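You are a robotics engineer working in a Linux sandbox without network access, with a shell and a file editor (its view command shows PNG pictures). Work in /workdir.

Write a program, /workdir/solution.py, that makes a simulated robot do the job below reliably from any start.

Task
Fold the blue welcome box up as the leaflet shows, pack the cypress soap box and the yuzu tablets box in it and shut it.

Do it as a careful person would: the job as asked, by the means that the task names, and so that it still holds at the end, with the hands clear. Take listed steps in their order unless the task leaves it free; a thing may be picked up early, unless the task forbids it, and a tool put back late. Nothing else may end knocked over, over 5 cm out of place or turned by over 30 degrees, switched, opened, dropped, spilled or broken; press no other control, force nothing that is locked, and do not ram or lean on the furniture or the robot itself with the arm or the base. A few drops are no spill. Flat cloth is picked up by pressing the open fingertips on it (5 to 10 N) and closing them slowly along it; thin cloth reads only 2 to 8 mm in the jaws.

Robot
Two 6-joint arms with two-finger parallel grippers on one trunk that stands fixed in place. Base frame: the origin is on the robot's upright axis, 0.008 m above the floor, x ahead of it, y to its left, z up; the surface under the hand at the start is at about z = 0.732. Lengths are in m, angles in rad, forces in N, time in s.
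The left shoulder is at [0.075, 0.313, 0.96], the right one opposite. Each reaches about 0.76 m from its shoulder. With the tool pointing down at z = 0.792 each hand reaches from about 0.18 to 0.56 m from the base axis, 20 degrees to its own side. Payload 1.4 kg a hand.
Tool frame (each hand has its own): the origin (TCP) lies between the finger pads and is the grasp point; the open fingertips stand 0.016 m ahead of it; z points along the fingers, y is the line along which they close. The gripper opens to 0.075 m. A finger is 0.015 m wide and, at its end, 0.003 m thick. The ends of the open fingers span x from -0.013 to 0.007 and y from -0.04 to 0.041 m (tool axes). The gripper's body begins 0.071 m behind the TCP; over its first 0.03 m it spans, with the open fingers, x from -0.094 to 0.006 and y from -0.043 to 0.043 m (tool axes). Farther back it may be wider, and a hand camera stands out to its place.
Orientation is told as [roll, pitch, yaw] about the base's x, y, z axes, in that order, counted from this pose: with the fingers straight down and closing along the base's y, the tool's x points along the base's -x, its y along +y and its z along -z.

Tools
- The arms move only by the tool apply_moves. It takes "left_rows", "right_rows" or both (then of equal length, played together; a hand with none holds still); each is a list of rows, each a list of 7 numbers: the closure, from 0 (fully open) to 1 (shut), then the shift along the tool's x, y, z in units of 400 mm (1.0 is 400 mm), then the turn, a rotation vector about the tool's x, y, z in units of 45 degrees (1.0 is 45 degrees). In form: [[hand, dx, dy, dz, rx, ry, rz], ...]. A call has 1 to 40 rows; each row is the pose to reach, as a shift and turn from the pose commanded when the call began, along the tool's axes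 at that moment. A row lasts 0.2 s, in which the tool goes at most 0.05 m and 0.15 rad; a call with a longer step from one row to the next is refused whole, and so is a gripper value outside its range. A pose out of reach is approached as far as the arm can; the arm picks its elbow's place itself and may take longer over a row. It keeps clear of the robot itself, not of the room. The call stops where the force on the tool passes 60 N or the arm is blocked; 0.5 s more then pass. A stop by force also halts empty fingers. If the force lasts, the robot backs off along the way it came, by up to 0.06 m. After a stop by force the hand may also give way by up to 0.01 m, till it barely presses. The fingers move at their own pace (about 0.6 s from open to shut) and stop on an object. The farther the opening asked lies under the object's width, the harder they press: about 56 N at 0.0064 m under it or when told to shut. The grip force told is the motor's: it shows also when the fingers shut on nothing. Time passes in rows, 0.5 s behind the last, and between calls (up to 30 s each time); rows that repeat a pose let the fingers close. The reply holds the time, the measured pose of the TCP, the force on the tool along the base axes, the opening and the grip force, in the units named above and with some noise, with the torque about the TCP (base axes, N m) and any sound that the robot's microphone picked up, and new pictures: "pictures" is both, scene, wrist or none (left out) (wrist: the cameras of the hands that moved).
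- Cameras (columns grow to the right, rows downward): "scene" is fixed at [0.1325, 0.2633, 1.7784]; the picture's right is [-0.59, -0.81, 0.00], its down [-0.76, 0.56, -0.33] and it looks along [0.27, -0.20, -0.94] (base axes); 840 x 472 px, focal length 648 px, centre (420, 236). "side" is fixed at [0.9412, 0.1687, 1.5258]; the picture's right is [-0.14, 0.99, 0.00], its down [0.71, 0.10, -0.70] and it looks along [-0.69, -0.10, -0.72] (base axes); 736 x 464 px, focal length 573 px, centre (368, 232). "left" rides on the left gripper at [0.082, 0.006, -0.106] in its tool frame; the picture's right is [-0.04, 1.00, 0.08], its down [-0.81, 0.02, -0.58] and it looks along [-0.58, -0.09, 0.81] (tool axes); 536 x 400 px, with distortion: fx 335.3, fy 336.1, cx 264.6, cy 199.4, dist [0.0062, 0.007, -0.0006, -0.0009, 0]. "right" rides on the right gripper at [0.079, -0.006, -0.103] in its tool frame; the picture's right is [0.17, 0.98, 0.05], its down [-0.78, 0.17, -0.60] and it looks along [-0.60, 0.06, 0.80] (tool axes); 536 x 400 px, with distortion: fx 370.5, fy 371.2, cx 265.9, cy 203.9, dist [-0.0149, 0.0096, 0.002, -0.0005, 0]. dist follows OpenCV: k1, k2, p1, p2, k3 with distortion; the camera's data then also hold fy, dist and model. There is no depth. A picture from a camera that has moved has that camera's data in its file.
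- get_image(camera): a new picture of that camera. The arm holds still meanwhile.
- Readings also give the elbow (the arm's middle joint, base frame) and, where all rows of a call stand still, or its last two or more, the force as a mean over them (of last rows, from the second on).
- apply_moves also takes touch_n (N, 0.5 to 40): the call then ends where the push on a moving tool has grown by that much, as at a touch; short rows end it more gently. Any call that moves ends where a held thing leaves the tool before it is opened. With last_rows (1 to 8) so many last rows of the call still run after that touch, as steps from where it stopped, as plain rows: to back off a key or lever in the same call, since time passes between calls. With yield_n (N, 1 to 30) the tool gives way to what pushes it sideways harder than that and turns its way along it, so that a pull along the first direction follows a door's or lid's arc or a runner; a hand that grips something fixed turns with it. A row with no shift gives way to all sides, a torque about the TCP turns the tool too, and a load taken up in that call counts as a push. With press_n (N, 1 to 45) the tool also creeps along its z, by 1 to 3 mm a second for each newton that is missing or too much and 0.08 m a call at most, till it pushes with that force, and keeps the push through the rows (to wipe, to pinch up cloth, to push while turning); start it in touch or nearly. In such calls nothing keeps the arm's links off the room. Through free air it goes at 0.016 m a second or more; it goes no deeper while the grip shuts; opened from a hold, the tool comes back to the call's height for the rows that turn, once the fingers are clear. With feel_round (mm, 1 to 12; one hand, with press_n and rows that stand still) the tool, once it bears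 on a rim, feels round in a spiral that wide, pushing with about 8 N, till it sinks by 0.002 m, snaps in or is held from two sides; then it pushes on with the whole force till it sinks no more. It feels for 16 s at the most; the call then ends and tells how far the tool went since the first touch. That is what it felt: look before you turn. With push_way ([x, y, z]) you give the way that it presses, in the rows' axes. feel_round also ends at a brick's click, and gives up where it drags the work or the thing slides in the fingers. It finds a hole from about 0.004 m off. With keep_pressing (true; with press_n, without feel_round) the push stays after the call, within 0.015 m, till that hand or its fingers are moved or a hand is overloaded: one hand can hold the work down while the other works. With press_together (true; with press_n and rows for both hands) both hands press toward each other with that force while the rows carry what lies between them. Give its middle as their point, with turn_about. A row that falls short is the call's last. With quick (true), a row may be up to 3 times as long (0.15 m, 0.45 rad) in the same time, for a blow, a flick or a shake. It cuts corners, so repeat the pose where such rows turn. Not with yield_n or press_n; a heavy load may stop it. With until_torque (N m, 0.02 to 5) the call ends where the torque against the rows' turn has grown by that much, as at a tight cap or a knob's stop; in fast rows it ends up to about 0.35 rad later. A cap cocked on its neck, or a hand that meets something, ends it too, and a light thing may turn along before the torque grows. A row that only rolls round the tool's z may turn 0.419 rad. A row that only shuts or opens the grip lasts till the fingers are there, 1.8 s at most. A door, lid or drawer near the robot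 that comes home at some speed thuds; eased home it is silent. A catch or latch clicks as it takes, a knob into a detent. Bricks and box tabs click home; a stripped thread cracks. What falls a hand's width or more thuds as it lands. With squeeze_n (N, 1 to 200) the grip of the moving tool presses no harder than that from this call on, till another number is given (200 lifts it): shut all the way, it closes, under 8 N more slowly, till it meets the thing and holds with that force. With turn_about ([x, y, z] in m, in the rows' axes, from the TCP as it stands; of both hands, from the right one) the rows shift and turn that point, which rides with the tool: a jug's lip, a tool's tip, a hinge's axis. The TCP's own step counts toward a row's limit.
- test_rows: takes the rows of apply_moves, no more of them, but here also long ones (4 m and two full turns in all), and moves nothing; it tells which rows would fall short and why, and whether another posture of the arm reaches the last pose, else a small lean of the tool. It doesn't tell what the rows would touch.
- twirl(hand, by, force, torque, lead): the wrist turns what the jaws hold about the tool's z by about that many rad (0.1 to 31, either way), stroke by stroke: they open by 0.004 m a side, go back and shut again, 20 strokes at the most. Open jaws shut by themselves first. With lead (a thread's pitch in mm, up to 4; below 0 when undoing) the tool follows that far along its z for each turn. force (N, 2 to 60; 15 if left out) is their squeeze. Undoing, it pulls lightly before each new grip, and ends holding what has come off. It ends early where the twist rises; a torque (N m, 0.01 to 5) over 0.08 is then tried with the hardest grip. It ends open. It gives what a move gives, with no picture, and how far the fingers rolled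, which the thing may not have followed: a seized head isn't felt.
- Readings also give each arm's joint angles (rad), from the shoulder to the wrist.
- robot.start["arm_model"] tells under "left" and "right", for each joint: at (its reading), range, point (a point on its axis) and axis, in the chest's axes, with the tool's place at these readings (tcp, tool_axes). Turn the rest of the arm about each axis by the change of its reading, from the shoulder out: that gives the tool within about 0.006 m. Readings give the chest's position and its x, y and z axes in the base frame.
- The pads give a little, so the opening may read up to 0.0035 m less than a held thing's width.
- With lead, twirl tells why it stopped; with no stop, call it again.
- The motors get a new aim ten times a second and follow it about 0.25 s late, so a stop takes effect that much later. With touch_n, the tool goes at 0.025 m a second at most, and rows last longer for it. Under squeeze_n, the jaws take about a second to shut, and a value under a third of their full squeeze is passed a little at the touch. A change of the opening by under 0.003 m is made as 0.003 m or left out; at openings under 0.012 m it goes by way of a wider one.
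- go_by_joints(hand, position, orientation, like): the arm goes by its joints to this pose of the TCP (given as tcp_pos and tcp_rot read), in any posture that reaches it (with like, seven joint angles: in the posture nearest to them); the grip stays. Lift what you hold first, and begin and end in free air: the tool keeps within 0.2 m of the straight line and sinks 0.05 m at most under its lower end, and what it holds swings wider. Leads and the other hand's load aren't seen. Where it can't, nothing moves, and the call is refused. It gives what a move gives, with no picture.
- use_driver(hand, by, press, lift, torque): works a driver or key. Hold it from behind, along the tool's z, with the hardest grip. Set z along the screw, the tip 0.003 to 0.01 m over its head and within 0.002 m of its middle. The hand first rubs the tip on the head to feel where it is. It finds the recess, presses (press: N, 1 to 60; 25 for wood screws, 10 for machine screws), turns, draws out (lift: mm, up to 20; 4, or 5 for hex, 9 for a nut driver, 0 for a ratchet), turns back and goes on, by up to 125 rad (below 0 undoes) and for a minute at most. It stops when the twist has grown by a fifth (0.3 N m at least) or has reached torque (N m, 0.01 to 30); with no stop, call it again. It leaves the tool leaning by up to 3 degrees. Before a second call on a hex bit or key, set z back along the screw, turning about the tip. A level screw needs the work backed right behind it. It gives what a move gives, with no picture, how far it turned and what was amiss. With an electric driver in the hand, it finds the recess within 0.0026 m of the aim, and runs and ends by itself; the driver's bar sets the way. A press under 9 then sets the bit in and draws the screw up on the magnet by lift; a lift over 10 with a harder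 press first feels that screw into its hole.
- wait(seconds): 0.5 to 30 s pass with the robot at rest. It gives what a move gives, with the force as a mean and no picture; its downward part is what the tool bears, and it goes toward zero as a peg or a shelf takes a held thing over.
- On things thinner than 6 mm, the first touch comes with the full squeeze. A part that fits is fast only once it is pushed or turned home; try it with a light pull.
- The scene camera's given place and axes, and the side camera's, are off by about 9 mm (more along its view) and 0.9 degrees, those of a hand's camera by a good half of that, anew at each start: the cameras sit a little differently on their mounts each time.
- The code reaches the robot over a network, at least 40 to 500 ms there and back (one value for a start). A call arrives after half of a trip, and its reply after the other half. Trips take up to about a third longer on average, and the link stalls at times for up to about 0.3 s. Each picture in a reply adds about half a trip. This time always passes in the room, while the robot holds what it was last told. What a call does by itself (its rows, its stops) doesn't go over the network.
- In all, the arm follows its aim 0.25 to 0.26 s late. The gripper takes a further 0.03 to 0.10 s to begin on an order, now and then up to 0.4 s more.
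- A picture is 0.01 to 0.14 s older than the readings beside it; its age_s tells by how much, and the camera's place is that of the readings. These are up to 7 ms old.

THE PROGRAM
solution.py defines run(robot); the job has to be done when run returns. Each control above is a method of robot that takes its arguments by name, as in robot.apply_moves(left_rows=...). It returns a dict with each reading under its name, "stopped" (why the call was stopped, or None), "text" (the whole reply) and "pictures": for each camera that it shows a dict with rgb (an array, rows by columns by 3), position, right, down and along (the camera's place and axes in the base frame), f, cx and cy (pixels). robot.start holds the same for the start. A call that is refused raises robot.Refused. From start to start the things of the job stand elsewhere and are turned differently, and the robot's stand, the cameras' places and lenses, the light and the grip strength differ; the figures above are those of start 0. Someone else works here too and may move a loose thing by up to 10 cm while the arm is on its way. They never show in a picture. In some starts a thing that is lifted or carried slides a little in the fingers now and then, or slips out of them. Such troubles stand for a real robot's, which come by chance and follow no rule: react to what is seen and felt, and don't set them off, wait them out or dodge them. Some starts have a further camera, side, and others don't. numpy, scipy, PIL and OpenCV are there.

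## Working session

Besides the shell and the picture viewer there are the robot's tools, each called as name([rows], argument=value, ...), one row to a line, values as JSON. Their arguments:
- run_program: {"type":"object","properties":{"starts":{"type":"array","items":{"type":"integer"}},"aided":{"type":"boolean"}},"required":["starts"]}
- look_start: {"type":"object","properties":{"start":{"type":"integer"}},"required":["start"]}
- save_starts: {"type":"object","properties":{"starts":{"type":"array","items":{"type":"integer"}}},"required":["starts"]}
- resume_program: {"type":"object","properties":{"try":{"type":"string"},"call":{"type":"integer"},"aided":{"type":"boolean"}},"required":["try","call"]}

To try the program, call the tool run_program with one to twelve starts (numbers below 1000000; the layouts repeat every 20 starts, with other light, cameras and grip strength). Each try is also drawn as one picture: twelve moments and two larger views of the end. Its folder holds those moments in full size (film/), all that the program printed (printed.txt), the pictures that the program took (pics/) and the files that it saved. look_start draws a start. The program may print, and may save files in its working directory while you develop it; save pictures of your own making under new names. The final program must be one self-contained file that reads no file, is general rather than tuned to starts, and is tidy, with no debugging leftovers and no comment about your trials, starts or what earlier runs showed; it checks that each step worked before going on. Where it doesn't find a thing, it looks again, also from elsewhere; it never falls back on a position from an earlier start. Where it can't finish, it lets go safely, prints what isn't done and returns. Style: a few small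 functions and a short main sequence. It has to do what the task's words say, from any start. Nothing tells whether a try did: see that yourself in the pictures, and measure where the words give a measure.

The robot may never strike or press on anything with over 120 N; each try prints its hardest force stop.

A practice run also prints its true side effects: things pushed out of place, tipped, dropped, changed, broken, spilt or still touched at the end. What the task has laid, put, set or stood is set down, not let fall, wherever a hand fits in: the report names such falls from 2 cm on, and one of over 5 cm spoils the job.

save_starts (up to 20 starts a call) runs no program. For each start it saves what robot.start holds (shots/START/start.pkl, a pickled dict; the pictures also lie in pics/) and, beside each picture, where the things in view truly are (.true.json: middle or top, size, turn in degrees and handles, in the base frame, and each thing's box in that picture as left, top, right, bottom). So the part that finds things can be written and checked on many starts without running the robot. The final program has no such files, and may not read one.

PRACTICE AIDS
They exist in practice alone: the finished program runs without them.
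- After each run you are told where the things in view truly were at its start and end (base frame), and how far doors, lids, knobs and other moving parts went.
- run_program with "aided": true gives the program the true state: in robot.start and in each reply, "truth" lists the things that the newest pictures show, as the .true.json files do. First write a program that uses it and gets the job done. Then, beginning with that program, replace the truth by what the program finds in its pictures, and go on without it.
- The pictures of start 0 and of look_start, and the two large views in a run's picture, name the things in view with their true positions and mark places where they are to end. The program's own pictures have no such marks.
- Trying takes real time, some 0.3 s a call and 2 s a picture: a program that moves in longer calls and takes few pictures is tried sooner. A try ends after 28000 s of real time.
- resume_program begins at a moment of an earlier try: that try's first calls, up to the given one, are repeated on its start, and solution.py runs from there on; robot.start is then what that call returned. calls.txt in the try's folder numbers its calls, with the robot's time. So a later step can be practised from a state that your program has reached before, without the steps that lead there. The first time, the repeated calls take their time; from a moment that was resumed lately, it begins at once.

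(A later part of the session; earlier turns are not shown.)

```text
truly, parts that move: blue welcome box left front ear turns from 90 (shut) to 0 (open) degrees: -0 at the start, -18.8 to 152 on the way, 89.4 at the end; blue welcome box front wall turns from 90 (shut) to 0 (open) degrees: 0 at the start, 0 to 144.8 on the way, 89.3 at the end; blue welcome box left outer wall turns from 90 (shut) to 0 (open) degrees: -0 at the start, -0 to 90.4 on the way, 89.5 at the end; blue welcome box left wall top turns from 90 (shut) to 0 (open) degrees: -0 at the start, -0 to 99.5 on the way, 92.9 at the end; blue welcome box left inner wall turns from 90 (shut) to 0 (open) degrees: -0 at the start, -0 to 109.4 on the way, 86.4 at the end; blue welcome box left back ear turns from 90 (shut) to 0 (open) degrees: 0 at the start, -27.3 to 144.7 on the way, 89.5 at the end; blue welcome box back wall turns from 90 (shut) to 0 (open) degrees: -0 at the start, -0 to 147.7 on the way, 91.1 at the end; blue welcome box right front ear turns from 90 (shut) to 0 (open) degrees: -0 at the start, -18.8 to 150.4 on the way, 89.4 at the end
DONE 1662 s

start 48: the program ran to its end; ended at 1204 s after 552 calls; force stops 0; side effects: gift tablets broken; picture: runs/094_start48/film.png
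truly, at the start (base frame, m): blue welcome box middle [0.337, 0.084, 0.74], turned -122.0 degrees; cypress soap box middle [0.466, -0.296, 0.747], turned -92.0 degrees; blue welcome box inside top [0.34, 0.082, 0.742], turned -122.0 degrees; yuzu tablets box middle [0.549, 0.358, 0.747], turned -83.0 degrees; blue welcome box left front ear middle [0.329, 0.221, 0.74], turned to -0.0 degrees (shut 90.0, open 0.0); blue welcome box left inner wall middle [0.436, 0.242, 0.74], turned to -0.0 degrees (shut 90.0, open 0.0); blue welcome box left wall top middle [0.419, 0.215, 0.74], turned to -0.0 degrees (shut 90.0, open 0.0); blue welcome box left outer wall middle [0.402, 0.188, 0.74], turned to -0.0 degrees (shut 90.0, open 0.0); blue welcome box right inner wall middle [0.238, -0.074, 0.74], turned to -0.0 degrees (shut 90.0, open 0.0)
truly, at the end (base frame, m): blue welcome box middle [0.383, -0.001, 0.74], turned -88.0 degrees; cypress soap box middle [0.396, -0.002, 0.75], turned -87.0 degrees; blue welcome box inside top [0.387, -0.001, 0.742], turned -88.0 degrees; yuzu tablets box middle [0.391, -0.003, 0.768], turned -87.0 degrees; blue welcome box right wall top middle [0.385, -0.091, 0.798], turned to 92.8 degrees (shut 90.0, open 0.0); blue welcome box left wall top middle [0.38, 0.089, 0.798], turned to 93.0 degrees (shut 90.0, open 0.0); blue welcome box right front ear middle [0.356, -0.092, 0.768], turned to 89.4 degrees (shut 90.0, open 0.0); blue welcome box left front ear middle [0.351, 0.088, 0.768], turned to 89.4 degrees (shut 90.0, open 0.0); blue welcome box right outer wall middle [0.385, -0.094, 0.769], turned to 89.5 degrees (shut 90.0, open 0.0); blue welcome box right lid wing middle [0.386, -0.083, 0.775], turned to 88.9 degrees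 (shut 90.0, open 0.0); blue welcome box left outer wall middle [0.38, 0.093, 0.769], turned to 89.5 degrees (shut 90.0, open 0.0); blue welcome box right inner wall middle [0.385, -0.087, 0.77], turned to 86.4 degrees (shut 90.0, open 0.0); blue welcome box left lid wing middle [0.381, 0.081, 0.775], turned to 89.1 degrees (shut 90.0, open 0.0); blue welcome box left inner wall middle [0.38, 0.086, 0.77], turned to 86.3 degrees (shut 90.0, open 0.0); blue welcome box right back ear middle [0.414, -0.09, 0.767], turned to 89.5 degrees (shut 90.0, open 0.0); blue welcome box left back ear middle [0.409, 0.09, 0.767], turned to 89.5 degrees (shut 90.0, open 0.0)
truly, parts that move: blue welcome box left front ear turns from 90 (shut) to 0 (open) degrees: -0 at the start, -14.4 to 151.9 on the way, 89.4 at the end; blue welcome box left inner wall turns from 90 (shut) to 0 (open) degrees: -0 at the start, -0 to 110.8 on the way, 86.3 at the end; blue welcome box left wall top turns from 90 (shut) to 0 (open) degrees: -0 at the start, -0 to 99.6 on the way, 93 at the end; blue welcome box left outer wall turns from 90 (shut) to 0 (open) degrees: -0 at the start, -0.1 to 90.4 on the way, 89.5 at the end; blue welcome box right inner wall turns from 90 (shut) to 0 (open) degrees: -0 at the start, -0 to 110.5 on the way, 86.4 at the end; blue welcome box left back ear turns from 90 (shut) to 0 (open) degrees: 0 at the start, -17 to 148.1 on the way, 89.5 at the end; blue welcome box front wall turns from 90 (shut) to 0 (open) degrees: 0 at the start, 0 to 143.4 on the way, 89.2 at the end; blue welcome box back wall turns from 90 (shut) to 0 (open) degrees: -0 at the start, -0 to 144.3 on the way, 91.3 at the end
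DONE 1798 s

start 49: the program ran to its end; ended at 1104 s after 578 calls; force stops 1, the hardest at 164 N; side effects: none; picture: runs/094_start49/film.png
truly, at the start (base frame, m): blue welcome box middle [0.345, 0.054, 0.749], turned -93.0 degrees; cypress soap box middle [0.515, -0.247, 0.757], turned 140.0 degrees; blue welcome box inside top [0.349, 0.054, 0.751], turned -93.0 degrees; yuzu tablets box middle [0.573, 0.34, 0.756], turned 129.0 degrees; blue welcome box right front ear middle [0.26, -0.054, 0.749], turned to -0.0 degrees (shut 90.0, open 0.0); blue welcome box right outer wall middle [0.338, -0.068, 0.749], turned to -0.0 degrees (shut 90.0, open 0.0); blue welcome box right wall top middle [0.336, -0.101, 0.749], turned to -0.0 degrees (shut 90.0, open 0.0); blue welcome box right inner wall middle [0.334, -0.132, 0.749], turned to -0.0 degrees (shut 90.0, open 0.0); blue welcome box front wall middle [0.265, 0.059, 0.749], turned to 0.0 degrees (shut 90.0, open 0.0); blue welcome box right back ear middle [0.418, -0.063, 0.749], turned to 0.0 degrees (shut 90.0, open 0.0); blue welcome box back wall middle [0.426, 0.049, 0.749], turned to -0.0 degrees (shut 90.0, open 0.0); blue welcome box left inner wall middle [0.356, 0.24, 0.749], turned to -0.0 degrees (shut 90.0, open 0.0); blue welcome box right lid wing middle [0.499, -0.058, 0.749], turned to 0.0 degrees (shut 90.0, open 0.0); blue welcome box left front ear middle [0.273, 0.171, 0.749], turned to -0.0 degrees (shut 90.0, open 0.0); blue welcome box left wall top middle [0.354, 0.208, 0.749], turned to -0.0 degrees (shut 90.0, open 0.0); blue welcome box left outer wall middle [0.352, 0.176, 0.749], turned to -0.0 degrees (shut 90.0, open 0.0)
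truly, at the end (base frame, m): blue welcome box middle [0.394, -0.007, 0.749], turned -88.0 degrees; cypress soap box middle [0.405, -0.006, 0.76], turned -89.0 degrees; blue welcome box inside top [0.398, -0.006, 0.751], turned -88.0 degrees; yuzu tablets box middle [0.407, -0.01, 0.778], turned 92.0 degrees; blue welcome box right wall top middle [0.398, -0.097, 0.807], turned to 92.2 degrees (shut 90.0, open 0.0); blue welcome box left wall top middle [0.391, 0.084, 0.807], turned to 92.8 degrees (shut 90.0, open 0.0); blue welcome box right front ear middle [0.368, -0.098, 0.777], turned to 89.4 degrees (shut 90.0, open 0.0); blue welcome box left front ear middle [0.361, 0.082, 0.777], turned to 89.4 degrees (shut 90.0, open 0.0); blue welcome box right outer wall middle [0.398, -0.1, 0.778], turned to 89.5 degrees (shut 90.0, open 0.0); blue welcome box right lid wing middle [0.398, -0.088, 0.785], turned to 90.2 degrees (shut 90.0, open 0.0); blue welcome box right inner wall middle [0.398, -0.093, 0.779], turned to 87.1 degrees (shut 90.0, open 0.0); blue welcome box left outer wall middle [0.391, 0.087, 0.778], turned to 89.5 degrees (shut 90.0, open 0.0); blue welcome box left lid wing middle [0.392, 0.075, 0.785], turned to 91.3 degrees (shut 90.0, open 0.0); blue welcome box left inner wall middle [0.391, 0.08, 0.779], turned to 86.5 degrees (shut 90.0, open 0.0); blue welcome box right back ear middle [0.426, -0.095, 0.776], turned to 89.5 degrees (shut 90.0, open 0.0); blue welcome box left back ear middle [0.419, 0.085, 0.776], turned to 89.4 degrees (shut 90.0, open 0.0)
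truly, parts that move: blue welcome box right front ear turns from 90 (shut) to 0 (open) degrees: -0 at the start, -13.8 to 153 on the way, 89.4 at the end; blue welcome box right outer wall turns from 90 (shut) to 0 (open) degrees: -0 at the start, -0.7 to 90.4 on the way, 89.5 at the end; blue welcome box right wall top turns from 90 (shut) to 0 (open) degrees: -0 at the start, -0.5 to 98.4 on the way, 92.2 at the end; blue welcome box right inner wall turns from 90 (shut) to 0 (open) degrees: -0 at the start, -0 to 111.2 on the way, 87.1 at the end; blue welcome box front wall turns from 90 (shut) to 0 (open) degrees: 0 at the start, 0 to 144.7 on the way, 89.3 at the end; blue welcome box right back ear turns from 90 (shut) to 0 (open) degrees: 0 at the start, -7.9 to 149.1 on the way, 89.5 at the end; blue welcome box back wall turns from 90 (shut) to 0 (open) degrees: -0 at the start, -0 to 141 on the way, 91.1 at the end; blue welcome box left inner wall turns from 90 (shut) to 0 (open) degrees: -0 at the start, -0 to 110.2 on the way, 86.5 at the end
DONE 1719 s

start 55: the program ran to its end; ended at 327 s after 184 calls; force stops 0; side effects: none; picture: runs/094_start55/film.png
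truly, at the start (base frame, m): blue welcome box middle [0.337, 0.101, 0.732], turned -66.0 degrees; cypress soap box middle [0.565, -0.192, 0.74], turned 124.0 degrees; blue welcome box inside top [0.34, 0.103, 0.733], turned -66.0 degrees; yuzu tablets box middle [0.494, 0.434, 0.738], turned 10.0 degrees; blue welcome box left inner wall middle [0.261, 0.271, 0.732], turned to -0.0 degrees (shut 90.0, open 0.0); blue welcome box left wall top middle [0.274, 0.242, 0.732], turned to -0.0 degrees (shut 90.0, open 0.0); blue welcome box left outer wall middle [0.287, 0.213, 0.732], turned to -0.0 degrees (shut 90.0, open 0.0); blue welcome box left back ear middle [0.363, 0.236, 0.732], turned to 0.0 degrees (shut 90.0, open 0.0); blue welcome box left lid wing middle [0.441, 0.26, 0.732], turned to 0.0 degrees (shut 90.0, open 0.0); blue welcome box left front ear middle [0.219, 0.171, 0.732], turned to -0.0 degrees (shut 90.0, open 0.0); blue welcome box right inner wall middle [0.413, -0.069, 0.732], turned to -0.0 degrees (shut 90.0, open 0.0); blue pyjama top middle [0.518, 0.754, 0.764], its own corners (two of the hem, then the upper outer ends) [[0.564, 0.663, 0.734], [0.553, 0.754, 0.732], [0.579, 0.832, 0.734], [0.429, 0.706, 0.731]], the middle of its top edge [0.464, 0.841, 0.741], 23% lying open
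truly, at the end (base frame, m): blue welcome box middle [0.279, -0.004, 0.732], turned -91.0 degrees; cypress soap box middle [0.546, -0.239, 0.74], turned -179.0 degrees; blue welcome box inside top [0.283, -0.004, 0.734], turned -91.0 degrees; yuzu tablets box middle [0.494, 0.434, 0.738], turned 10.0 degrees; blue welcome box left inner wall middle [0.281, 0.182, 0.732], turned to -0.0 degrees (shut 90.0, open 0.0); blue welcome box right inner wall middle [0.277, -0.191, 0.732], turned to 0.4 degrees (shut 90.0, open 0.0); blue welcome box left wall top middle [0.281, 0.151, 0.732], turned to 0.1 degrees (shut 90.0, open 0.0); blue welcome box right wall top middle [0.277, -0.159, 0.732], turned to -0.4 degrees (shut 90.0, open 0.0); blue welcome box left outer wall middle [0.28, 0.118, 0.732], turned to 0.0 degrees (shut 90.0, open 0.0); blue welcome box right outer wall middle [0.278, -0.127, 0.732], turned to 0.0 degrees (shut 90.0, open 0.0); blue welcome box left front ear middle [0.201, 0.109, 0.733], turned to 0.2 degrees (shut 90.0, open 0.0); blue welcome box left back ear middle [0.359, 0.107, 0.738], turned to 0.1 degrees (shut 90.0, open 0.0); blue welcome box right back ear middle [0.356, -0.118, 0.738], turned to -0.0 degrees (shut 90.0, open 0.0); blue welcome box right front ear middle [0.199, -0.116, 0.733], turned to 0.0 degrees (shut 90.0, open 0.0); blue welcome box right lid wing middle [0.435, -0.109, 0.754], turned to 0.0 degrees (shut 90.0, open 0.0); blue welcome box left lid wing middle [0.437, 0.097, 0.755], turned to 1.2 degrees (shut 90.0, open 0.0)
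truly, parts that move: blue welcome box left inner wall turns from 90 (shut) to 0 (open) degrees: -0 at the start, -0 to -0 on the way, -0 at the end; blue welcome box left wall top turns from 90 (shut) to 0 (open) degrees: -0 at the start, -0 to 0.1 on the way, 0.1 at the end; blue welcome box left outer wall turns from 90 (shut) to 0 (open) degrees: -0 at the start, -0 to 0.1 on the way, 0 at the end; blue welcome box left back ear turns from 90 (shut) to 0 (open) degrees: 0 at the start, 0 to 6.8 on the way, 0.1 at the end; blue welcome box left lid wing turns from 90 (shut) to 0 (open) degrees: 0 at the start, 0 to 1.2 on the way, 1.2 at the end; blue welcome box left front ear turns from 90 (shut) to 0 (open) degrees: -0 at the start, -0 to 0.2 on the way, 0.2 at the end; blue welcome box right inner wall turns from 90 (shut) to 0 (open) degrees: -0 at the start, -0 to 0.6 on the way, 0.4 at the end; blue welcome box back wall turns from 90 (shut) to 0 (open) degrees: -0 at the start, -0 to 38.3 on the way, 12.5 at the end
FAILED the back flap stays at only 12 degrees 458 s

start 56: the program ran to its end; ended at 1030 s after 563 calls; force stops 0; side effects: none; picture: runs/094_start56/film.png
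truly, at the start (base frame, m): blue welcome box middle [0.377, -0.097, 0.743], turned -82.0 degrees; cypress soap box middle [0.551, -0.262, 0.751], turned -16.0 degrees; blue welcome box inside top [0.381, -0.097, 0.745], turned -82.0 degrees; yuzu tablets box middle [0.511, 0.309, 0.75], turned 84.0 degrees; blue welcome box right inner wall middle [0.403, -0.282, 0.743], turned to -0.0 degrees (shut 90.0, open 0.0); blue welcome box right wall top middle [0.399, -0.251, 0.743], turned to -0.0 degrees (shut 90.0, open 0.0); blue welcome box right front ear middle [0.315, -0.22, 0.743], turned to -0.0 degrees (shut 90.0, open 0.0); blue pyjama top middle [0.573, 0.609, 0.776], its own corners (two of the hem, then the upper outer ends) [[0.615, 0.517, 0.745], [0.608, 0.609, 0.743], [0.637, 0.685, 0.746], [0.482, 0.565, 0.743]], the middle of its top edge [0.522, 0.699, 0.752], 23% lying open; blue welcome box right outer wall middle [0.394, -0.219, 0.743], turned to -0.0 degrees (shut 90.0, open 0.0); blue welcome box left inner wall middle [0.352, 0.087, 0.743], turned to -0.0 degrees (shut 90.0, open 0.0)
truly, at the end (base frame, m): blue welcome box middle [0.385, 0.0, 0.743], turned -88.0 degrees; cypress soap box middle [0.395, 0.002, 0.754], turned 93.0 degrees; blue welcome box inside top [0.389, 0.0, 0.745], turned -88.0 degrees; yuzu tablets box middle [0.396, -0.001, 0.771], turned -88.0 degrees; blue welcome box right wall top middle [0.388, -0.09, 0.801], turned to 93.2 degrees (shut 90.0, open 0.0); blue welcome box left wall top middle [0.382, 0.09, 0.801], turned to 92.3 degrees (shut 90.0, open 0.0); blue welcome box right front ear middle [0.359, -0.091, 0.771], turned to 89.4 degrees (shut 90.0, open 0.0); blue welcome box left front ear middle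 [0.353, 0.089, 0.771], turned to 89.4 degrees (shut 90.0, open 0.0); blue welcome box right outer wall middle [0.389, -0.093, 0.773], turned to 89.5 degrees (shut 90.0, open 0.0); blue welcome box right lid wing middle [0.389, -0.082, 0.778], turned to 90.6 degrees (shut 90.0, open 0.0); blue welcome box right inner wall middle [0.388, -0.086, 0.773], turned to 86.1 degrees (shut 90.0, open 0.0); blue welcome box left outer wall middle [0.382, 0.094, 0.773], turned to 89.5 degrees (shut 90.0, open 0.0); blue welcome box left inner wall middle [0.382, 0.086, 0.773], turned to 87.0 degrees (shut 90.0, open 0.0); blue welcome box left lid wing middle [0.384, 0.081, 0.778], turned to 93.1 degrees (shut 90.0, open 0.0); blue welcome box left back ear middle [0.411, 0.091, 0.77], turned to 89.4 degrees (shut 90.0, open 0.0); blue welcome box front wall middle [0.334, -0.002, 0.772], turned to 89.2 degrees (shut 90.0, open 0.0)
truly, parts that move: blue welcome box right inner wall turns from 90 (shut) to 0 (open) degrees: -0 at the start, -0 to 110.8 on the way, 86.1 at the end; blue welcome box right wall top turns from 90 (shut) to 0 (open) degrees: -0 at the start, -0.5 to 96.5 on the way, 93.2 at the end; blue welcome box right front ear turns from 90 (shut) to 0 (open) degrees: -0 at the start, -18.6 to 151.2 on the way, 89.4 at the end; blue welcome box right outer wall turns from 90 (shut) to 0 (open) degrees: -0 at the start, -0.7 to 90.3 on the way, 89.5 at the end; blue welcome box left inner wall turns from 90 (shut) to 0 (open) degrees: -0 at the start, -0 to 109 on the way, 87 at the end; blue welcome box left wall top turns from 90 (shut) to 0 (open) degrees: -0 at the start, -0 to 99.7 on the way, 92.3 at the end; blue welcome box left back ear turns from 90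 (shut) to 0 (open) degrees: 0 at the start, -17.4 to 145.4 on the way, 89.4 at the end; blue welcome box left outer wall turns from 90 (shut) to 0 (open) degrees: -0 at the start, -0 to 90.4 on the way, 89.5 at the end
DONE 1625 s

start 59: the program ran to its end; ended at 1386 s after 607 calls; force stops 2, the hardest at 60 N; side effects: none; picture: runs/094_start59/film.png
truly, at the start (base frame, m): blue welcome box middle [0.393, -0.129, 0.746], turned -89.0 degrees; cypress soap box middle [0.512, -0.379, 0.754], turned 177.0 degrees; blue welcome box inside top [0.397, -0.129, 0.747], turned -89.0 degrees; yuzu tablets box middle [0.454, 0.212, 0.752], turned 118.0 degrees; blue welcome box left front ear middle [0.312, -0.018, 0.746], turned to -0.0 degrees (shut 90.0, open 0.0); blue welcome box left wall top middle [0.39, 0.026, 0.746], turned to -0.0 degrees (shut 90.0, open 0.0); blue welcome box left inner wall middle [0.39, 0.057, 0.746], turned to -0.0 degrees (shut 90.0, open 0.0); blue welcome box left outer wall middle [0.391, -0.007, 0.746], turned to -0.0 degrees (shut 90.0, open 0.0); blue welcome box front wall middle [0.313, -0.131, 0.746], turned to 0.0 degrees (shut 90.0, open 0.0); blue welcome box left back ear middle [0.47, -0.015, 0.746], turned to 0.0 degrees (shut 90.0, open 0.0); blue welcome box back wall middle [0.474, -0.128, 0.746], turned to -0.0 degrees (shut 90.0, open 0.0); blue welcome box right front ear middle [0.316, -0.243, 0.746], turned to -0.0 degrees (shut 90.0, open 0.0); blue welcome box left lid wing middle [0.551, -0.023, 0.746], turned to 0.0 degrees (shut 90.0, open 0.0); blue welcome box right inner wall middle [0.397, -0.315, 0.746], turned to -0.0 degrees (shut 90.0, open 0.0); blue welcome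 box right outer wall middle [0.396, -0.252, 0.746], turned to -0.0 degrees (shut 90.0, open 0.0); blue welcome box right wall top middle [0.396, -0.284, 0.746], turned to -0.0 degrees (shut 90.0, open 0.0)
truly, at the end (base frame, m): blue welcome box middle [0.409, 0.011, 0.746], turned -90.0 degrees; cypress soap box middle [0.417, 0.004, 0.757], turned -91.0 degrees; blue welcome box inside top [0.413, 0.011, 0.747], turned -90.0 degrees; yuzu tablets box middle [0.41, 0.009, 0.774], turned 89.0 degrees; blue welcome box left wall top middle [0.409, 0.101, 0.804], turned to 94.0 degrees (shut 90.0, open 0.0); blue welcome box left front ear middle [0.38, 0.101, 0.774], turned to 89.4 degrees (shut 90.0, open 0.0); blue welcome box left lid wing middle [0.407, 0.093, 0.793], turned to 88.6 degrees (shut 90.0, open 0.0); blue welcome box right wall top middle [0.409, -0.079, 0.804], turned to 93.0 degrees (shut 90.0, open 0.0); blue welcome box left outer wall middle [0.409, 0.104, 0.775], turned to 89.5 degrees (shut 90.0, open 0.0); blue welcome box left inner wall middle [0.409, 0.097, 0.775], turned to 85.3 degrees (shut 90.0, open 0.0); blue welcome box right lid wing middle [0.407, -0.072, 0.793], turned to 89.3 degrees (shut 90.0, open 0.0); blue welcome box right outer wall middle [0.409, -0.083, 0.775], turned to 89.5 degrees (shut 90.0, open 0.0); blue welcome box left back ear middle [0.438, 0.101, 0.773], turned to 89.5 degrees (shut 90.0, open 0.0); blue welcome box tuck flap middle [0.361, 0.011, 0.797], turned to 99.1 degrees (shut 90.0, open 0.0); blue welcome box front wall middle [0.357, 0.011, 0.775], turned to 89.3 degrees (shut 90.0, open 0.0); blue welcome box lid middle [0.411, 0.011, 0.813], turned to 78.2 degrees (shut 90.0, open 0.0)
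truly, parts that move: blue welcome box left front ear turns from 90 (shut) to 0 (open) degrees: -0 at the start, -10.4 to 154.9 on the way, 89.4 at the end; blue welcome box left wall top turns from 90 (shut) to 0 (open) degrees: -0 at the start, -0 to 99.6 on the way, 94 at the end; blue welcome box left inner wall turns from 90 (shut) to 0 (open) degrees: -0 at the start, -0 to 102.8 on the way, 85.3 at the end; blue welcome box left outer wall turns from 90 (shut) to 0 (open) degrees: -0 at the start, -0 to 90.5 on the way, 89.5 at the end; blue welcome box front wall turns from 90 (shut) to 0 (open) degrees: 0 at the start, 0 to 142.4 on the way, 89.3 at the end; blue welcome box left back ear turns from 90 (shut) to 0 (open) degrees: 0 at the start, -7.3 to 148.2 on the way, 89.5 at the end; blue welcome box back wall turns from 90 (shut) to 0 (open) degrees: -0 at the start, -0 to 140.4 on the way, 90.8 at the end; blue welcome box right front ear turns from 90 (shut) to 0 (open) degrees: -0 at the start, -10.4 to 159.5 on the way, 89.4 at the end
FAILED the lid stands open by 10 degrees 1987 s

start 60: the program ran to its end; ended at 1044 s after 565 calls; force stops 0; side effects: none; picture: runs/094_start60/film.png
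truly, at the start (base frame, m): blue welcome box middle [0.265, -0.015, 0.734], turned -92.0 degrees; cypress soap box middle [0.455, -0.228, 0.741], turned -89.0 degrees; blue welcome box inside top [0.269, -0.015, 0.735], turned -92.0 degrees; yuzu tablets box middle [0.445, 0.401, 0.741], turned -53.0 degrees; blue welcome box right back ear middle [0.341, -0.13, 0.734], turned to 0.0 degrees (shut 90.0, open 0.0); blue welcome box back wall middle [0.346, -0.017, 0.734], turned to -0.0 degrees (shut 90.0, open 0.0); blue welcome box right outer wall middle [0.262, -0.138, 0.734], turned to -0.0 degrees (shut 90.0, open 0.0); blue welcome box right wall top middle [0.261, -0.17, 0.734], turned to -0.0 degrees (shut 90.0, open 0.0); blue welcome box right lid wing middle [0.422, -0.123, 0.734], turned to 0.0 degrees (shut 90.0, open 0.0); blue welcome box lid middle [0.425, -0.02, 0.734], turned to -0.0 degrees (shut 90.0, open 0.0); blue welcome box right inner wall middle [0.26, -0.201, 0.734], turned to -0.0 degrees (shut 90.0, open 0.0); blue welcome box right front ear middle [0.183, -0.125, 0.734], turned to -0.0 degrees (shut 90.0, open 0.0); blue welcome box left inner wall middle [0.271, 0.171, 0.734], turned to -0.0 degrees (shut 90.0, open 0.0); blue welcome box front wall middle [0.185, -0.013, 0.734], turned to 0.0 degrees (shut 90.0, open 0.0); blue welcome box left wall top middle [0.27, 0.14, 0.734], turned to -0.0 degrees (shut 90.0, open 0.0); blue welcome box left back ear middle [0.348, 0.095, 0.734], turned to 0.0 degrees (shut 90.0, open 0.0)
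truly, at the end (base frame, m): blue welcome box middle [0.38, -0.012, 0.734], turned -90.0 degrees; cypress soap box middle [0.391, -0.011, 0.744], turned 90.0 degrees; blue welcome box inside top [0.384, -0.012, 0.735], turned -90.0 degrees; yuzu tablets box middle [0.394, -0.014, 0.761], turned -90.0 degrees; blue welcome box right wall top middle [0.381, -0.102, 0.792], turned to 91.9 degrees (shut 90.0, open 0.0); blue welcome box right front ear middle [0.352, -0.102, 0.762], turned to 89.4 degrees (shut 90.0, open 0.0); blue welcome box right outer wall middle [0.381, -0.106, 0.763], turned to 89.5 degrees (shut 90.0, open 0.0); blue welcome box left wall top middle [0.38, 0.078, 0.792], turned to 92.1 degrees (shut 90.0, open 0.0); blue welcome box right lid wing middle [0.382, -0.094, 0.768], turned to 90.8 degrees (shut 90.0, open 0.0); blue welcome box right inner wall middle [0.381, -0.099, 0.763], turned to 87.4 degrees (shut 90.0, open 0.0); blue welcome box left front ear middle [0.35, 0.078, 0.762], turned to 89.4 degrees (shut 90.0, open 0.0); blue welcome box left outer wall middle [0.38, 0.081, 0.763], turned to 89.5 degrees (shut 90.0, open 0.0); blue welcome box right back ear middle [0.41, -0.102, 0.761], turned to 89.5 degrees (shut 90.0, open 0.0); blue welcome box left inner wall middle [0.38, 0.074, 0.763], turned to 87.1 degrees (shut 90.0, open 0.0); blue welcome box left lid wing middle [0.381, 0.069, 0.768], turned to 91.8 degrees (shut 90.0, open 0.0); blue welcome box left back ear middle [0.408, 0.078, 0.761], turned to 89.4 degrees (shut 90.0, open 0.0)
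truly, parts that move: blue welcome box right back ear turns from 90 (shut) to 0 (open) degrees: 0 at the start, -24.9 to 150 on the way, 89.5 at the end; blue welcome box back wall turns from 90 (shut) to 0 (open) degrees: -0 at the start, -0 to 146.8 on the way, 91.1 at the end; blue welcome box right outer wall turns from 90 (shut) to 0 (open) degrees: -0 at the start, -0.2 to 90.4 on the way, 89.5 at the end; blue welcome box right wall top turns from 90 (shut) to 0 (open) degrees: -0 at the start, -0.7 to 99.5 on the way, 91.9 at the end; blue welcome box right lid wing turns from 90 (shut) to 0 (open) degrees: 0 at the start, 0 to 158.5 on the way, 90.8 at the end; blue welcome box lid turns from 90 (shut) to 0 (open) degrees: -0 at the start, -8.9 to 91.5 on the way, 91.5 at the end; blue welcome box right inner wall turns from 90 (shut) to 0 (open) degrees: -0 at the start, -0.5 to 110.1 on the way, 87.4 at the end; blue welcome box right front ear turns from 90 (shut) to 0 (open) degrees: -0 at the start, -24.7 to 152.3 on the way, 89.4 at the end
DONE 1549 s

start 65: the program ran to its end; ended at 1250 s after 552 calls; force stops 0; side effects: none; picture: runs/094_start65/film.png
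truly, at the start (base frame, m): blue welcome box middle [0.271, 0.055, 0.739], turned -107.0 degrees; cypress soap box middle [0.454, -0.253, 0.746], turned -10.0 degrees; blue welcome box inside top [0.275, 0.054, 0.74], turned -107.0 degrees; yuzu tablets box middle [0.531, 0.333, 0.745], turned -165.0 degrees; blue welcome box right outer wall middle [0.236, -0.062, 0.739], turned to -0.0 degrees (shut 90.0, open 0.0); blue welcome box right wall top middle [0.226, -0.093, 0.739], turned to -0.0 degrees (shut 90.0, open 0.0); blue welcome box right back ear middle [0.314, -0.075, 0.739], turned to 0.0 degrees (shut 90.0, open 0.0); blue welcome box right inner wall middle [0.217, -0.123, 0.739], turned to -0.0 degrees (shut 90.0, open 0.0); blue welcome box right front ear middle [0.163, -0.029, 0.739], turned to -0.0 degrees (shut 90.0, open 0.0); blue welcome box back wall middle [0.349, 0.032, 0.739], turned to -0.0 degrees (shut 90.0, open 0.0); blue welcome box right lid wing middle [0.394, -0.09, 0.739], turned to 0.0 degrees (shut 90.0, open 0.0); blue welcome box front wall middle [0.195, 0.079, 0.739], turned to 0.0 degrees (shut 90.0, open 0.0); blue welcome box lid middle [0.424, 0.009, 0.739], turned to -0.0 degrees (shut 90.0, open 0.0); blue welcome box left back ear middle [0.38, 0.14, 0.739], turned to 0.0 degrees (shut 90.0, open 0.0); blue welcome box left outer wall middle [0.307, 0.173, 0.739], turned to -0.0 degrees (shut 90.0, open 0.0); blue welcome box tuck flap middle [0.496, -0.013, 0.739], turned to -0.0 degrees (shut 90.0, open 0.0)
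truly, at the end (base frame, m): blue welcome box middle [0.386, 0.019, 0.739], turned -90.0 degrees; cypress soap box middle [0.398, 0.017, 0.749], turned 91.0 degrees; blue welcome box inside top [0.39, 0.019, 0.74], turned -90.0 degrees; yuzu tablets box middle [0.396, 0.022, 0.766], turned 90.0 degrees; blue welcome box left wall top middle [0.386, 0.109, 0.796], turned to 94.0 degrees (shut 90.0, open 0.0); blue welcome box left front ear middle [0.357, 0.109, 0.766], turned to 89.4 degrees (shut 90.0, open 0.0); blue welcome box left outer wall middle [0.386, 0.113, 0.768], turned to 89.5 degrees (shut 90.0, open 0.0); blue welcome box right wall top middle [0.386, -0.071, 0.796], turned to 92.9 degrees (shut 90.0, open 0.0); blue welcome box left lid wing middle [0.387, 0.101, 0.773], turned to 91.0 degrees (shut 90.0, open 0.0); blue welcome box left inner wall middle [0.386, 0.105, 0.768], turned to 85.3 degrees (shut 90.0, open 0.0); blue welcome box right front ear middle [0.357, -0.071, 0.766], turned to 89.4 degrees (shut 90.0, open 0.0); blue welcome box right outer wall middle [0.386, -0.075, 0.768], turned to 89.5 degrees (shut 90.0, open 0.0); blue welcome box left back ear middle [0.415, 0.109, 0.766], turned to 89.5 degrees (shut 90.0, open 0.0); blue welcome box right inner wall middle [0.386, -0.067, 0.768], turned to 86.4 degrees (shut 90.0, open 0.0); blue welcome box right lid wing middle [0.387, -0.063, 0.773], turned to 90.8 degrees (shut 90.0, open 0.0); blue welcome box right back ear middle [0.415, -0.071, 0.766], turned to 89.5 degrees (shut 90.0, open 0.0)
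truly, parts that move: blue welcome box right outer wall turns from 90 (shut) to 0 (open) degrees: -0 at the start, -0.1 to 90.4 on the way, 89.5 at the end; blue welcome box right wall top turns from 90 (shut) to 0 (open) degrees: -0 at the start, -0.6 to 99.6 on the way, 92.9 at the end; blue welcome box right back ear turns from 90 (shut) to 0 (open) degrees: 0 at the start, -23.6 to 150.7 on the way, 89.5 at the end; blue welcome box right inner wall turns from 90 (shut) to 0 (open) degrees: -0 at the start, -0 to 110.6 on the way, 86.4 at the end; blue welcome box right front ear turns from 90 (shut) to 0 (open) degrees: -0 at the start, -22.8 to 149.8 on the way, 89.4 at the end; blue welcome box back wall turns from 90 (shut) to 0 (open) degrees: -0 at the start, -0 to 146.7 on the way, 91.2 at the end; blue welcome box right lid wing turns from 90 (shut) to 0 (open) degrees: 0 at the start, 0 to 157.5 on the way, 90.8 at the end; blue welcome box front wall turns from 90 (shut) to 0 (open) degrees: 0 at the start, 0 to 146.7 on the way, 89.2 at the end
DONE 1773 s

start 66: the program ran to its end; ended at 1462 s after 674 calls; force stops 0; side effects: none; picture: runs/094_start66/film.png
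truly, at the start (base frame, m): blue welcome box middle [0.29, 0.174, 0.74], turned -82.0 degrees; cypress soap box middle [0.439, -0.124, 0.747], turned -144.0 degrees; blue welcome box inside top [0.294, 0.175, 0.742], turned -82.0 degrees; yuzu tablets box middle [0.399, 0.504, 0.747], turned 149.0 degrees; blue welcome box left inner wall middle [0.265, 0.359, 0.74], turned to -0.0 degrees (shut 90.0, open 0.0); blue welcome box left wall top middle [0.269, 0.328, 0.74], turned to -0.0 degrees (shut 90.0, open 0.0); blue welcome box left front ear middle [0.196, 0.275, 0.74], turned to -0.0 degrees (shut 90.0, open 0.0); blue welcome box left outer wall middle [0.273, 0.296, 0.74], turned to -0.0 degrees (shut 90.0, open 0.0); blue welcome box right inner wall middle [0.316, -0.01, 0.74], turned to -0.0 degrees (shut 90.0, open 0.0); blue welcome box left back ear middle [0.353, 0.297, 0.74], turned to 0.0 degrees (shut 90.0, open 0.0); blue pyjama top middle [0.406, 0.788, 0.773], its own corners (two of the hem, then the upper outer ends) [[0.452, 0.698, 0.742], [0.441, 0.789, 0.74], [0.466, 0.867, 0.743], [0.317, 0.739, 0.74]], the middle of its top edge [0.351, 0.875, 0.749], 23% lying open; blue welcome box right wall top middle [0.311, 0.021, 0.74], turned to -0.0 degrees (shut 90.0, open 0.0)
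truly, at the end (base frame, m): blue welcome box middle [0.385, 0.018, 0.74], turned -90.0 degrees; cypress soap box middle [0.578, -0.198, 0.747], turned -161.0 degrees; blue welcome box inside top [0.389, 0.018, 0.742], turned -90.0 degrees; yuzu tablets box middle [0.399, 0.504, 0.747], turned 149.0 degrees; blue welcome box left wall top middle [0.386, 0.108, 0.798], turned to 92.6 degrees (shut 90.0, open 0.0); blue welcome box left lid wing middle [0.439, 0.121, 0.848], turned to 1.3 degrees (shut 90.0, open 0.0); blue welcome box left front ear middle [0.356, 0.109, 0.768], turned to 89.4 degrees (shut 90.0, open 0.0); blue welcome box right lid wing middle [0.437, -0.085, 0.848], turned to 0.1 degrees (shut 90.0, open 0.0); blue welcome box left outer wall middle [0.386, 0.112, 0.769], turned to 89.5 degrees (shut 90.0, open 0.0); blue welcome box right wall top middle [0.384, -0.072, 0.798], turned to 92.9 degrees (shut 90.0, open 0.0); blue welcome box left inner wall middle [0.386, 0.105, 0.77], turned to 86.7 degrees (shut 90.0, open 0.0); blue welcome box right front ear middle [0.355, -0.072, 0.768], turned to 89.4 degrees (shut 90.0, open 0.0); blue welcome box right outer wall middle [0.384, -0.075, 0.769], turned to 89.5 degrees (shut 90.0, open 0.0); blue welcome box left back ear middle [0.415, 0.108, 0.768], turned to 89.4 degrees (shut 90.0, open 0.0); blue welcome box right inner wall middle [0.384, -0.068, 0.77], turned to 86.4 degrees (shut 90.0, open 0.0); blue welcome box right back ear middle [0.414, -0.072, 0.768], turned to 89.4 degrees (shut 90.0, open 0.0)
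truly, parts that move: blue welcome box left inner wall turns from 90 (shut) to 0 (open) degrees: -0 at the start, -0 to 109.7 on the way, 86.7 at the end; blue welcome box left wall top turns from 90 (shut) to 0 (open) degrees: -0 at the start, -0 to 99.7 on the way, 92.6 at the end; blue welcome box left front ear turns from 90 (shut) to 0 (open) degrees: -0 at the start, -16.2 to 150.8 on the way, 89.4 at the end; blue welcome box left outer wall turns from 90 (shut) to 0 (open) degrees: -0 at the start, -0.1 to 90.4 on the way, 89.5 at the end; blue welcome box right inner wall turns from 90 (shut) to 0 (open) degrees: -0 at the start, -0 to 110.3 on the way, 86.4 at the end; blue welcome box left back ear turns from 90 (shut) to 0 (open) degrees: 0 at the start, -21.8 to 149.3 on the way, 89.4 at the end; blue welcome box right wall top turns from 90 (shut) to 0 (open) degrees: -0 at the start, -0.6 to 99.4 on the way, 92.9 at the end; blue welcome box left lid wing turns from 90 (shut) to 0 (open) degrees: 0 at the start, -0.9 to 8.7 on the way, 1.3 at the end
FAILED a small box could not be put in 1884 s

start 72: the program ran to its end; ended at 1100 s after 529 calls; force stops 1, the hardest at 60 N; side effects: none; picture: runs/094_start72/film.png
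truly, at the start (base frame, m): blue welcome box middle [0.267, 0.041, 0.732], turned -118.0 degrees; cypress soap box middle [0.454, -0.223, 0.739], turned -158.0 degrees; blue welcome box inside top [0.27, 0.039, 0.733], turned -118.0 degrees; yuzu tablets box middle [0.463, 0.354, 0.738], turned 130.0 degrees; blue welcome box left inner wall middle [0.355, 0.205, 0.732], turned to -0.0 degrees (shut 90.0, open 0.0); blue welcome box right lid wing middle [0.359, -0.126, 0.732], turned to 0.0 degrees (shut 90.0, open 0.0); blue welcome box left front ear middle [0.25, 0.177, 0.732], turned to -0.0 degrees (shut 90.0, open 0.0); blue welcome box right inner wall middle [0.179, -0.123, 0.732], turned to -0.0 degrees (shut 90.0, open 0.0); blue welcome box left wall top middle [0.34, 0.177, 0.732], turned to -0.0 degrees (shut 90.0, open 0.0); blue welcome box right back ear middle [0.283, -0.096, 0.732], turned to 0.0 degrees (shut 90.0, open 0.0); blue welcome box right wall top middle [0.193, -0.096, 0.732], turned to -0.0 degrees (shut 90.0, open 0.0); blue welcome box left outer wall middle [0.325, 0.149, 0.732], turned to -0.0 degrees (shut 90.0, open 0.0)
truly, at the end (base frame, m): blue welcome box middle [0.387, 0.002, 0.732], turned -92.0 degrees; cypress soap box middle [0.453, -0.266, 0.739], turned 179.0 degrees; blue welcome box inside top [0.391, 0.002, 0.733], turned -92.0 degrees; yuzu tablets box middle [0.463, 0.354, 0.738], turned 130.0 degrees; blue welcome box right wall top middle [0.381, -0.127, 0.781], turned to 39.9 degrees (shut 90.0, open 0.0); blue welcome box right inner wall middle [0.382, -0.1, 0.793], turned to 70.4 degrees (shut 90.0, open 0.0); blue welcome box right front ear middle [0.35, -0.088, 0.762], turned to 87.7 degrees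 (shut 90.0, open 0.0); blue welcome box left inner wall middle [0.394, 0.188, 0.732], turned to -0.0 degrees (shut 90.0, open 0.0); blue welcome box left front ear middle [0.358, 0.093, 0.762], turned to 89.4 degrees (shut 90.0, open 0.0); blue welcome box right outer wall middle [0.382, -0.109, 0.755], turned to 51.9 degrees (shut 90.0, open 0.0); blue welcome box right lid wing middle [0.451, -0.104, 0.838], turned to -1.1 degrees (shut 90.0, open 0.0); blue welcome box left wall top middle [0.393, 0.156, 0.732], turned to 0.0 degrees (shut 90.0, open 0.0); blue welcome box left lid wing middle [0.459, 0.102, 0.839], turned to 1.3 degrees (shut 90.0, open 0.0); blue welcome box left outer wall middle [0.392, 0.124, 0.732], turned to 0.2 degrees (shut 90.0, open 0.0); blue welcome box right back ear middle [0.417, -0.091, 0.763], turned to 86.2 degrees (shut 90.0, open 0.0); blue welcome box left back ear middle [0.425, 0.093, 0.763], turned to 83.6 degrees (shut 90.0, open 0.0)
truly, parts that move: blue welcome box left inner wall turns from 90 (shut) to 0 (open) degrees: -0 at the start, -0 to -0 on the way, -0 at the end; blue welcome box right lid wing turns from 90 (shut) to 0 (open) degrees: 0 at the start, -1.1 to 3.3 on the way, -1.1 at the end; blue welcome box left front ear turns from 90 (shut) to 0 (open) degrees: -0 at the start, -6.6 to 156.1 on the way, 89.4 at the end; blue welcome box right inner wall turns from 90 (shut) to 0 (open) degrees: -0 at the start, -0.1 to 121.6 on the way, 70.4 at the end; blue welcome box left wall top turns from 90 (shut) to 0 (open) degrees: -0 at the start, -0 to 0.1 on the way, 0 at the end; blue welcome box right back ear turns from 90 (shut) to 0 (open) degrees: 0 at the start, -5.2 to 150.2 on the way, 86.2 at the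 end; blue welcome box right wall top turns from 90 (shut) to 0 (open) degrees: -0 at the start, -0.5 to 72.5 on the way, 39.9 at the end; blue welcome box left outer wall turns from 90 (shut) to 0 (open) degrees: -0 at the start, -0 to 0.7 on the way, 0.2 at the end
FAILED the tab of the right side has not clicked home 1831 s
```

```bash
cd /workdir && python3 dev/sum.py 094 | cut -c1-700
```

```text
094_start41 slide pry=14 back=14 111:back=43 slide pry=10 148:pry=18 back=77 front=85 press=84 ear=84 ear=86 ear=86 ear=86 roll=82 seat=92 roll=84 seat=92 put_in put_in wing=91 wing=92 close_lid=92 [522 DONE]
094_start44 slide pry=15 back=43 slide pry=10 141:pry=20 back=77 front=86 press=83 ear=85 ear=87 ear=86 ear=86 roll=81 seat=92 roll=82 [314 e1,-1,-1 lo69-35] seat=92 put_in put_in wing=92 wing=92 close_lid=91 [515 DONE]
094_start47 set_aside slide pry=17 back=42 slide pry=16 back=77 front=85 press=87 ear=83 ear=87 ear=87 ear=86 roll=82 [317 e0,1,0 ro31-18] seat=92 roll=92 seat=93 put_in put_in wing=90 wing=91 close_lid=92 [547 DONE]
094_start48 slide 81:slide pry=19 slide back=43 slide pry=12 157:pry=19 slide back=77 front=84 press=84 ear=85 ear=88 ear=86 ear=88 roll=80 [317 ! draw_down+8 right hand : row 2 (row 2: robot's body; short by 0.013 m and 0.035 rad)] seat=93 roll=93 [346 e0,0,0 lo68-35] seat=93 put_in put_in [453 ! grip_gently+4 heard: crack] wing=88 wing=86 close_lid=91 [552 DONE]
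094_start49 slide pry=16 slide back=43 slide pry=13 slide back=76 front=78 press=85 press=82 ear=85 ear=90 slide ear=86 ear=88 roll=90 seat=92 roll=93 seat=93 put_in put_in wing=91 wing=81 514:wing=90 close_lid=-1 [535 ! hold+4 stopped in row 7 (left hand): the force on the tool passed its limit at 164 N (the readings are from ] [535 TROUBLE a move has ended early (stopped in row 7 (left hand): the force on the tool passed its limit at 164 N ] 540:close_lid=90 [578 DONE]
094_start55 set_aside slide pry=14 back=15 151:back=11 162:back=15 173:back=12 [184 FAILED the back flap stays at only 12 degrees]
094_start56 slide 85:slide pry=17 slide back=42 slide pry=17 back=77 front=85 press=84 ear=83 ear=85 ear=84 ear=87 roll=93 seat=93 roll=86 seat=92 put_in put_in wing=82 471:wing=82 490:wing=93 wing=91 close_lid=91 [563 DONE]
094_start59 [59 spot 0.94@519,-377 e1,1,-2 | 0.57@452,212 e-2,1,1] set_aside slide pry=18 back=42 slide pry=15 slide back=77 front=84 press=82 ear=85 ear=89 ear=85 ear=92 roll=-0 [305 ! lift_side+4 stopped in row 2 (right hand): the force on the tool passed its limit at 60 N (the readings are ] [305 TROUBLE a move has ended early (stopped in row 2 (right hand): the force on the tool passed its limit at 60 N ] 310:roll=-0 [319 ! lift_side+4 stopped in row 2 (right hand): the force on the tool passed its limit at 60 N (the readings are ] [319 TROUBLE a move has ended early (stopped in row 2 (right hand): the force on the tool passed its limit at 60 N ] 324:roll=78 [351 ! draw_down+8 right hand
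094_start60 [59 spot 0.84@447,397 e3,2,1 | 0.55@454,-232 e1,-1,-3] set_aside pry=17 back=43 [122 ! hold+4 right hand : row 8 (row 8: robot's body; short by 0.006 m and 0.017 rad)] slide [156 e-13,0,0 ] 156:slide pry=14 back=77 front=86 press=86 ear=86 ear=86 ear=86 ear=87 roll=85 seat=92 roll=80 [366 ! draw_down+8 left hand : row 1 (row 1: robot's body; short by 0.012 m and 0.035 rad)] seat=92 put_in put_in wing=92 wing=91 close_lid=92 [565 DONE]
094_start65 set_aside slide 112:slide pry=19 back=43 [136 ! hold+4 right hand : row 7 (row 7: robot's body; short by 0.013 m and 0.052 rad)] slide pry=14 back=77 front=86 slide press=86 ear=86 ear=87 ear=87 ear=86 roll=93 seat=93 roll=80 seat=95 put_in put_in wing=91 wing=91 close_lid=91 [552 DONE]
094_start66 set_aside [65 TROUBLE a small box is no longer where it was] 71:set_aside [77 TROUBLE a small box is no longer where it was] 83:set_aside slide pry=20 back=37 slide pry=16 back=77 front=85 slide press=86 ear=86 ear=87 ear=87 ear=87 roll=93 seat=93 roll=88 seat=93 put_in [471 TROUBLE a small box is not in the jaws] 482:put_in [532 TROUBLE a small box is not in the jaws] 543:put_in [593 TROUBLE a small box is not in the jaws] 604:put_in [608 TROUBLE a small box is no longer where it was] 619:put_in [623 TROUBLE a small box is no longer where it was] 634:put_in [638 TROUBLE a small box is no longer where it was] 649:put_in [653 TROUBLE a small box is no longer where it was] 664:put_
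094_start72 set_aside slide pry=7 125:pry=17 slide back=44 slide pry=11 194:pry=25 slide back=76 front=64 slide press=82 press=81 ear=84 ear=90 ear=86 ear=88 roll=1 [372 ! lift_side+5 stopped in row 3 (left hand): the force on the tool passed its limit at 60 N (the readings are f] [372 TROUBLE a move has ended early (stopped in row 3 (left hand): the force on the tool passed its limit at 60 N (] 377:roll=36 [389 ! roll_side+7 the left forearm leant on something, up to 9 N] [390 ! roll_side+8 the left forearm leant on something, up to 8 N] 413:roll=36 [434 ! draw_down+8 right hand : row 1 (row 1: robot's body; short by 0.01 m and 0.035 rad)] 442:roll=40 [463 ! draw_down+8 right hand : row 1 (
```

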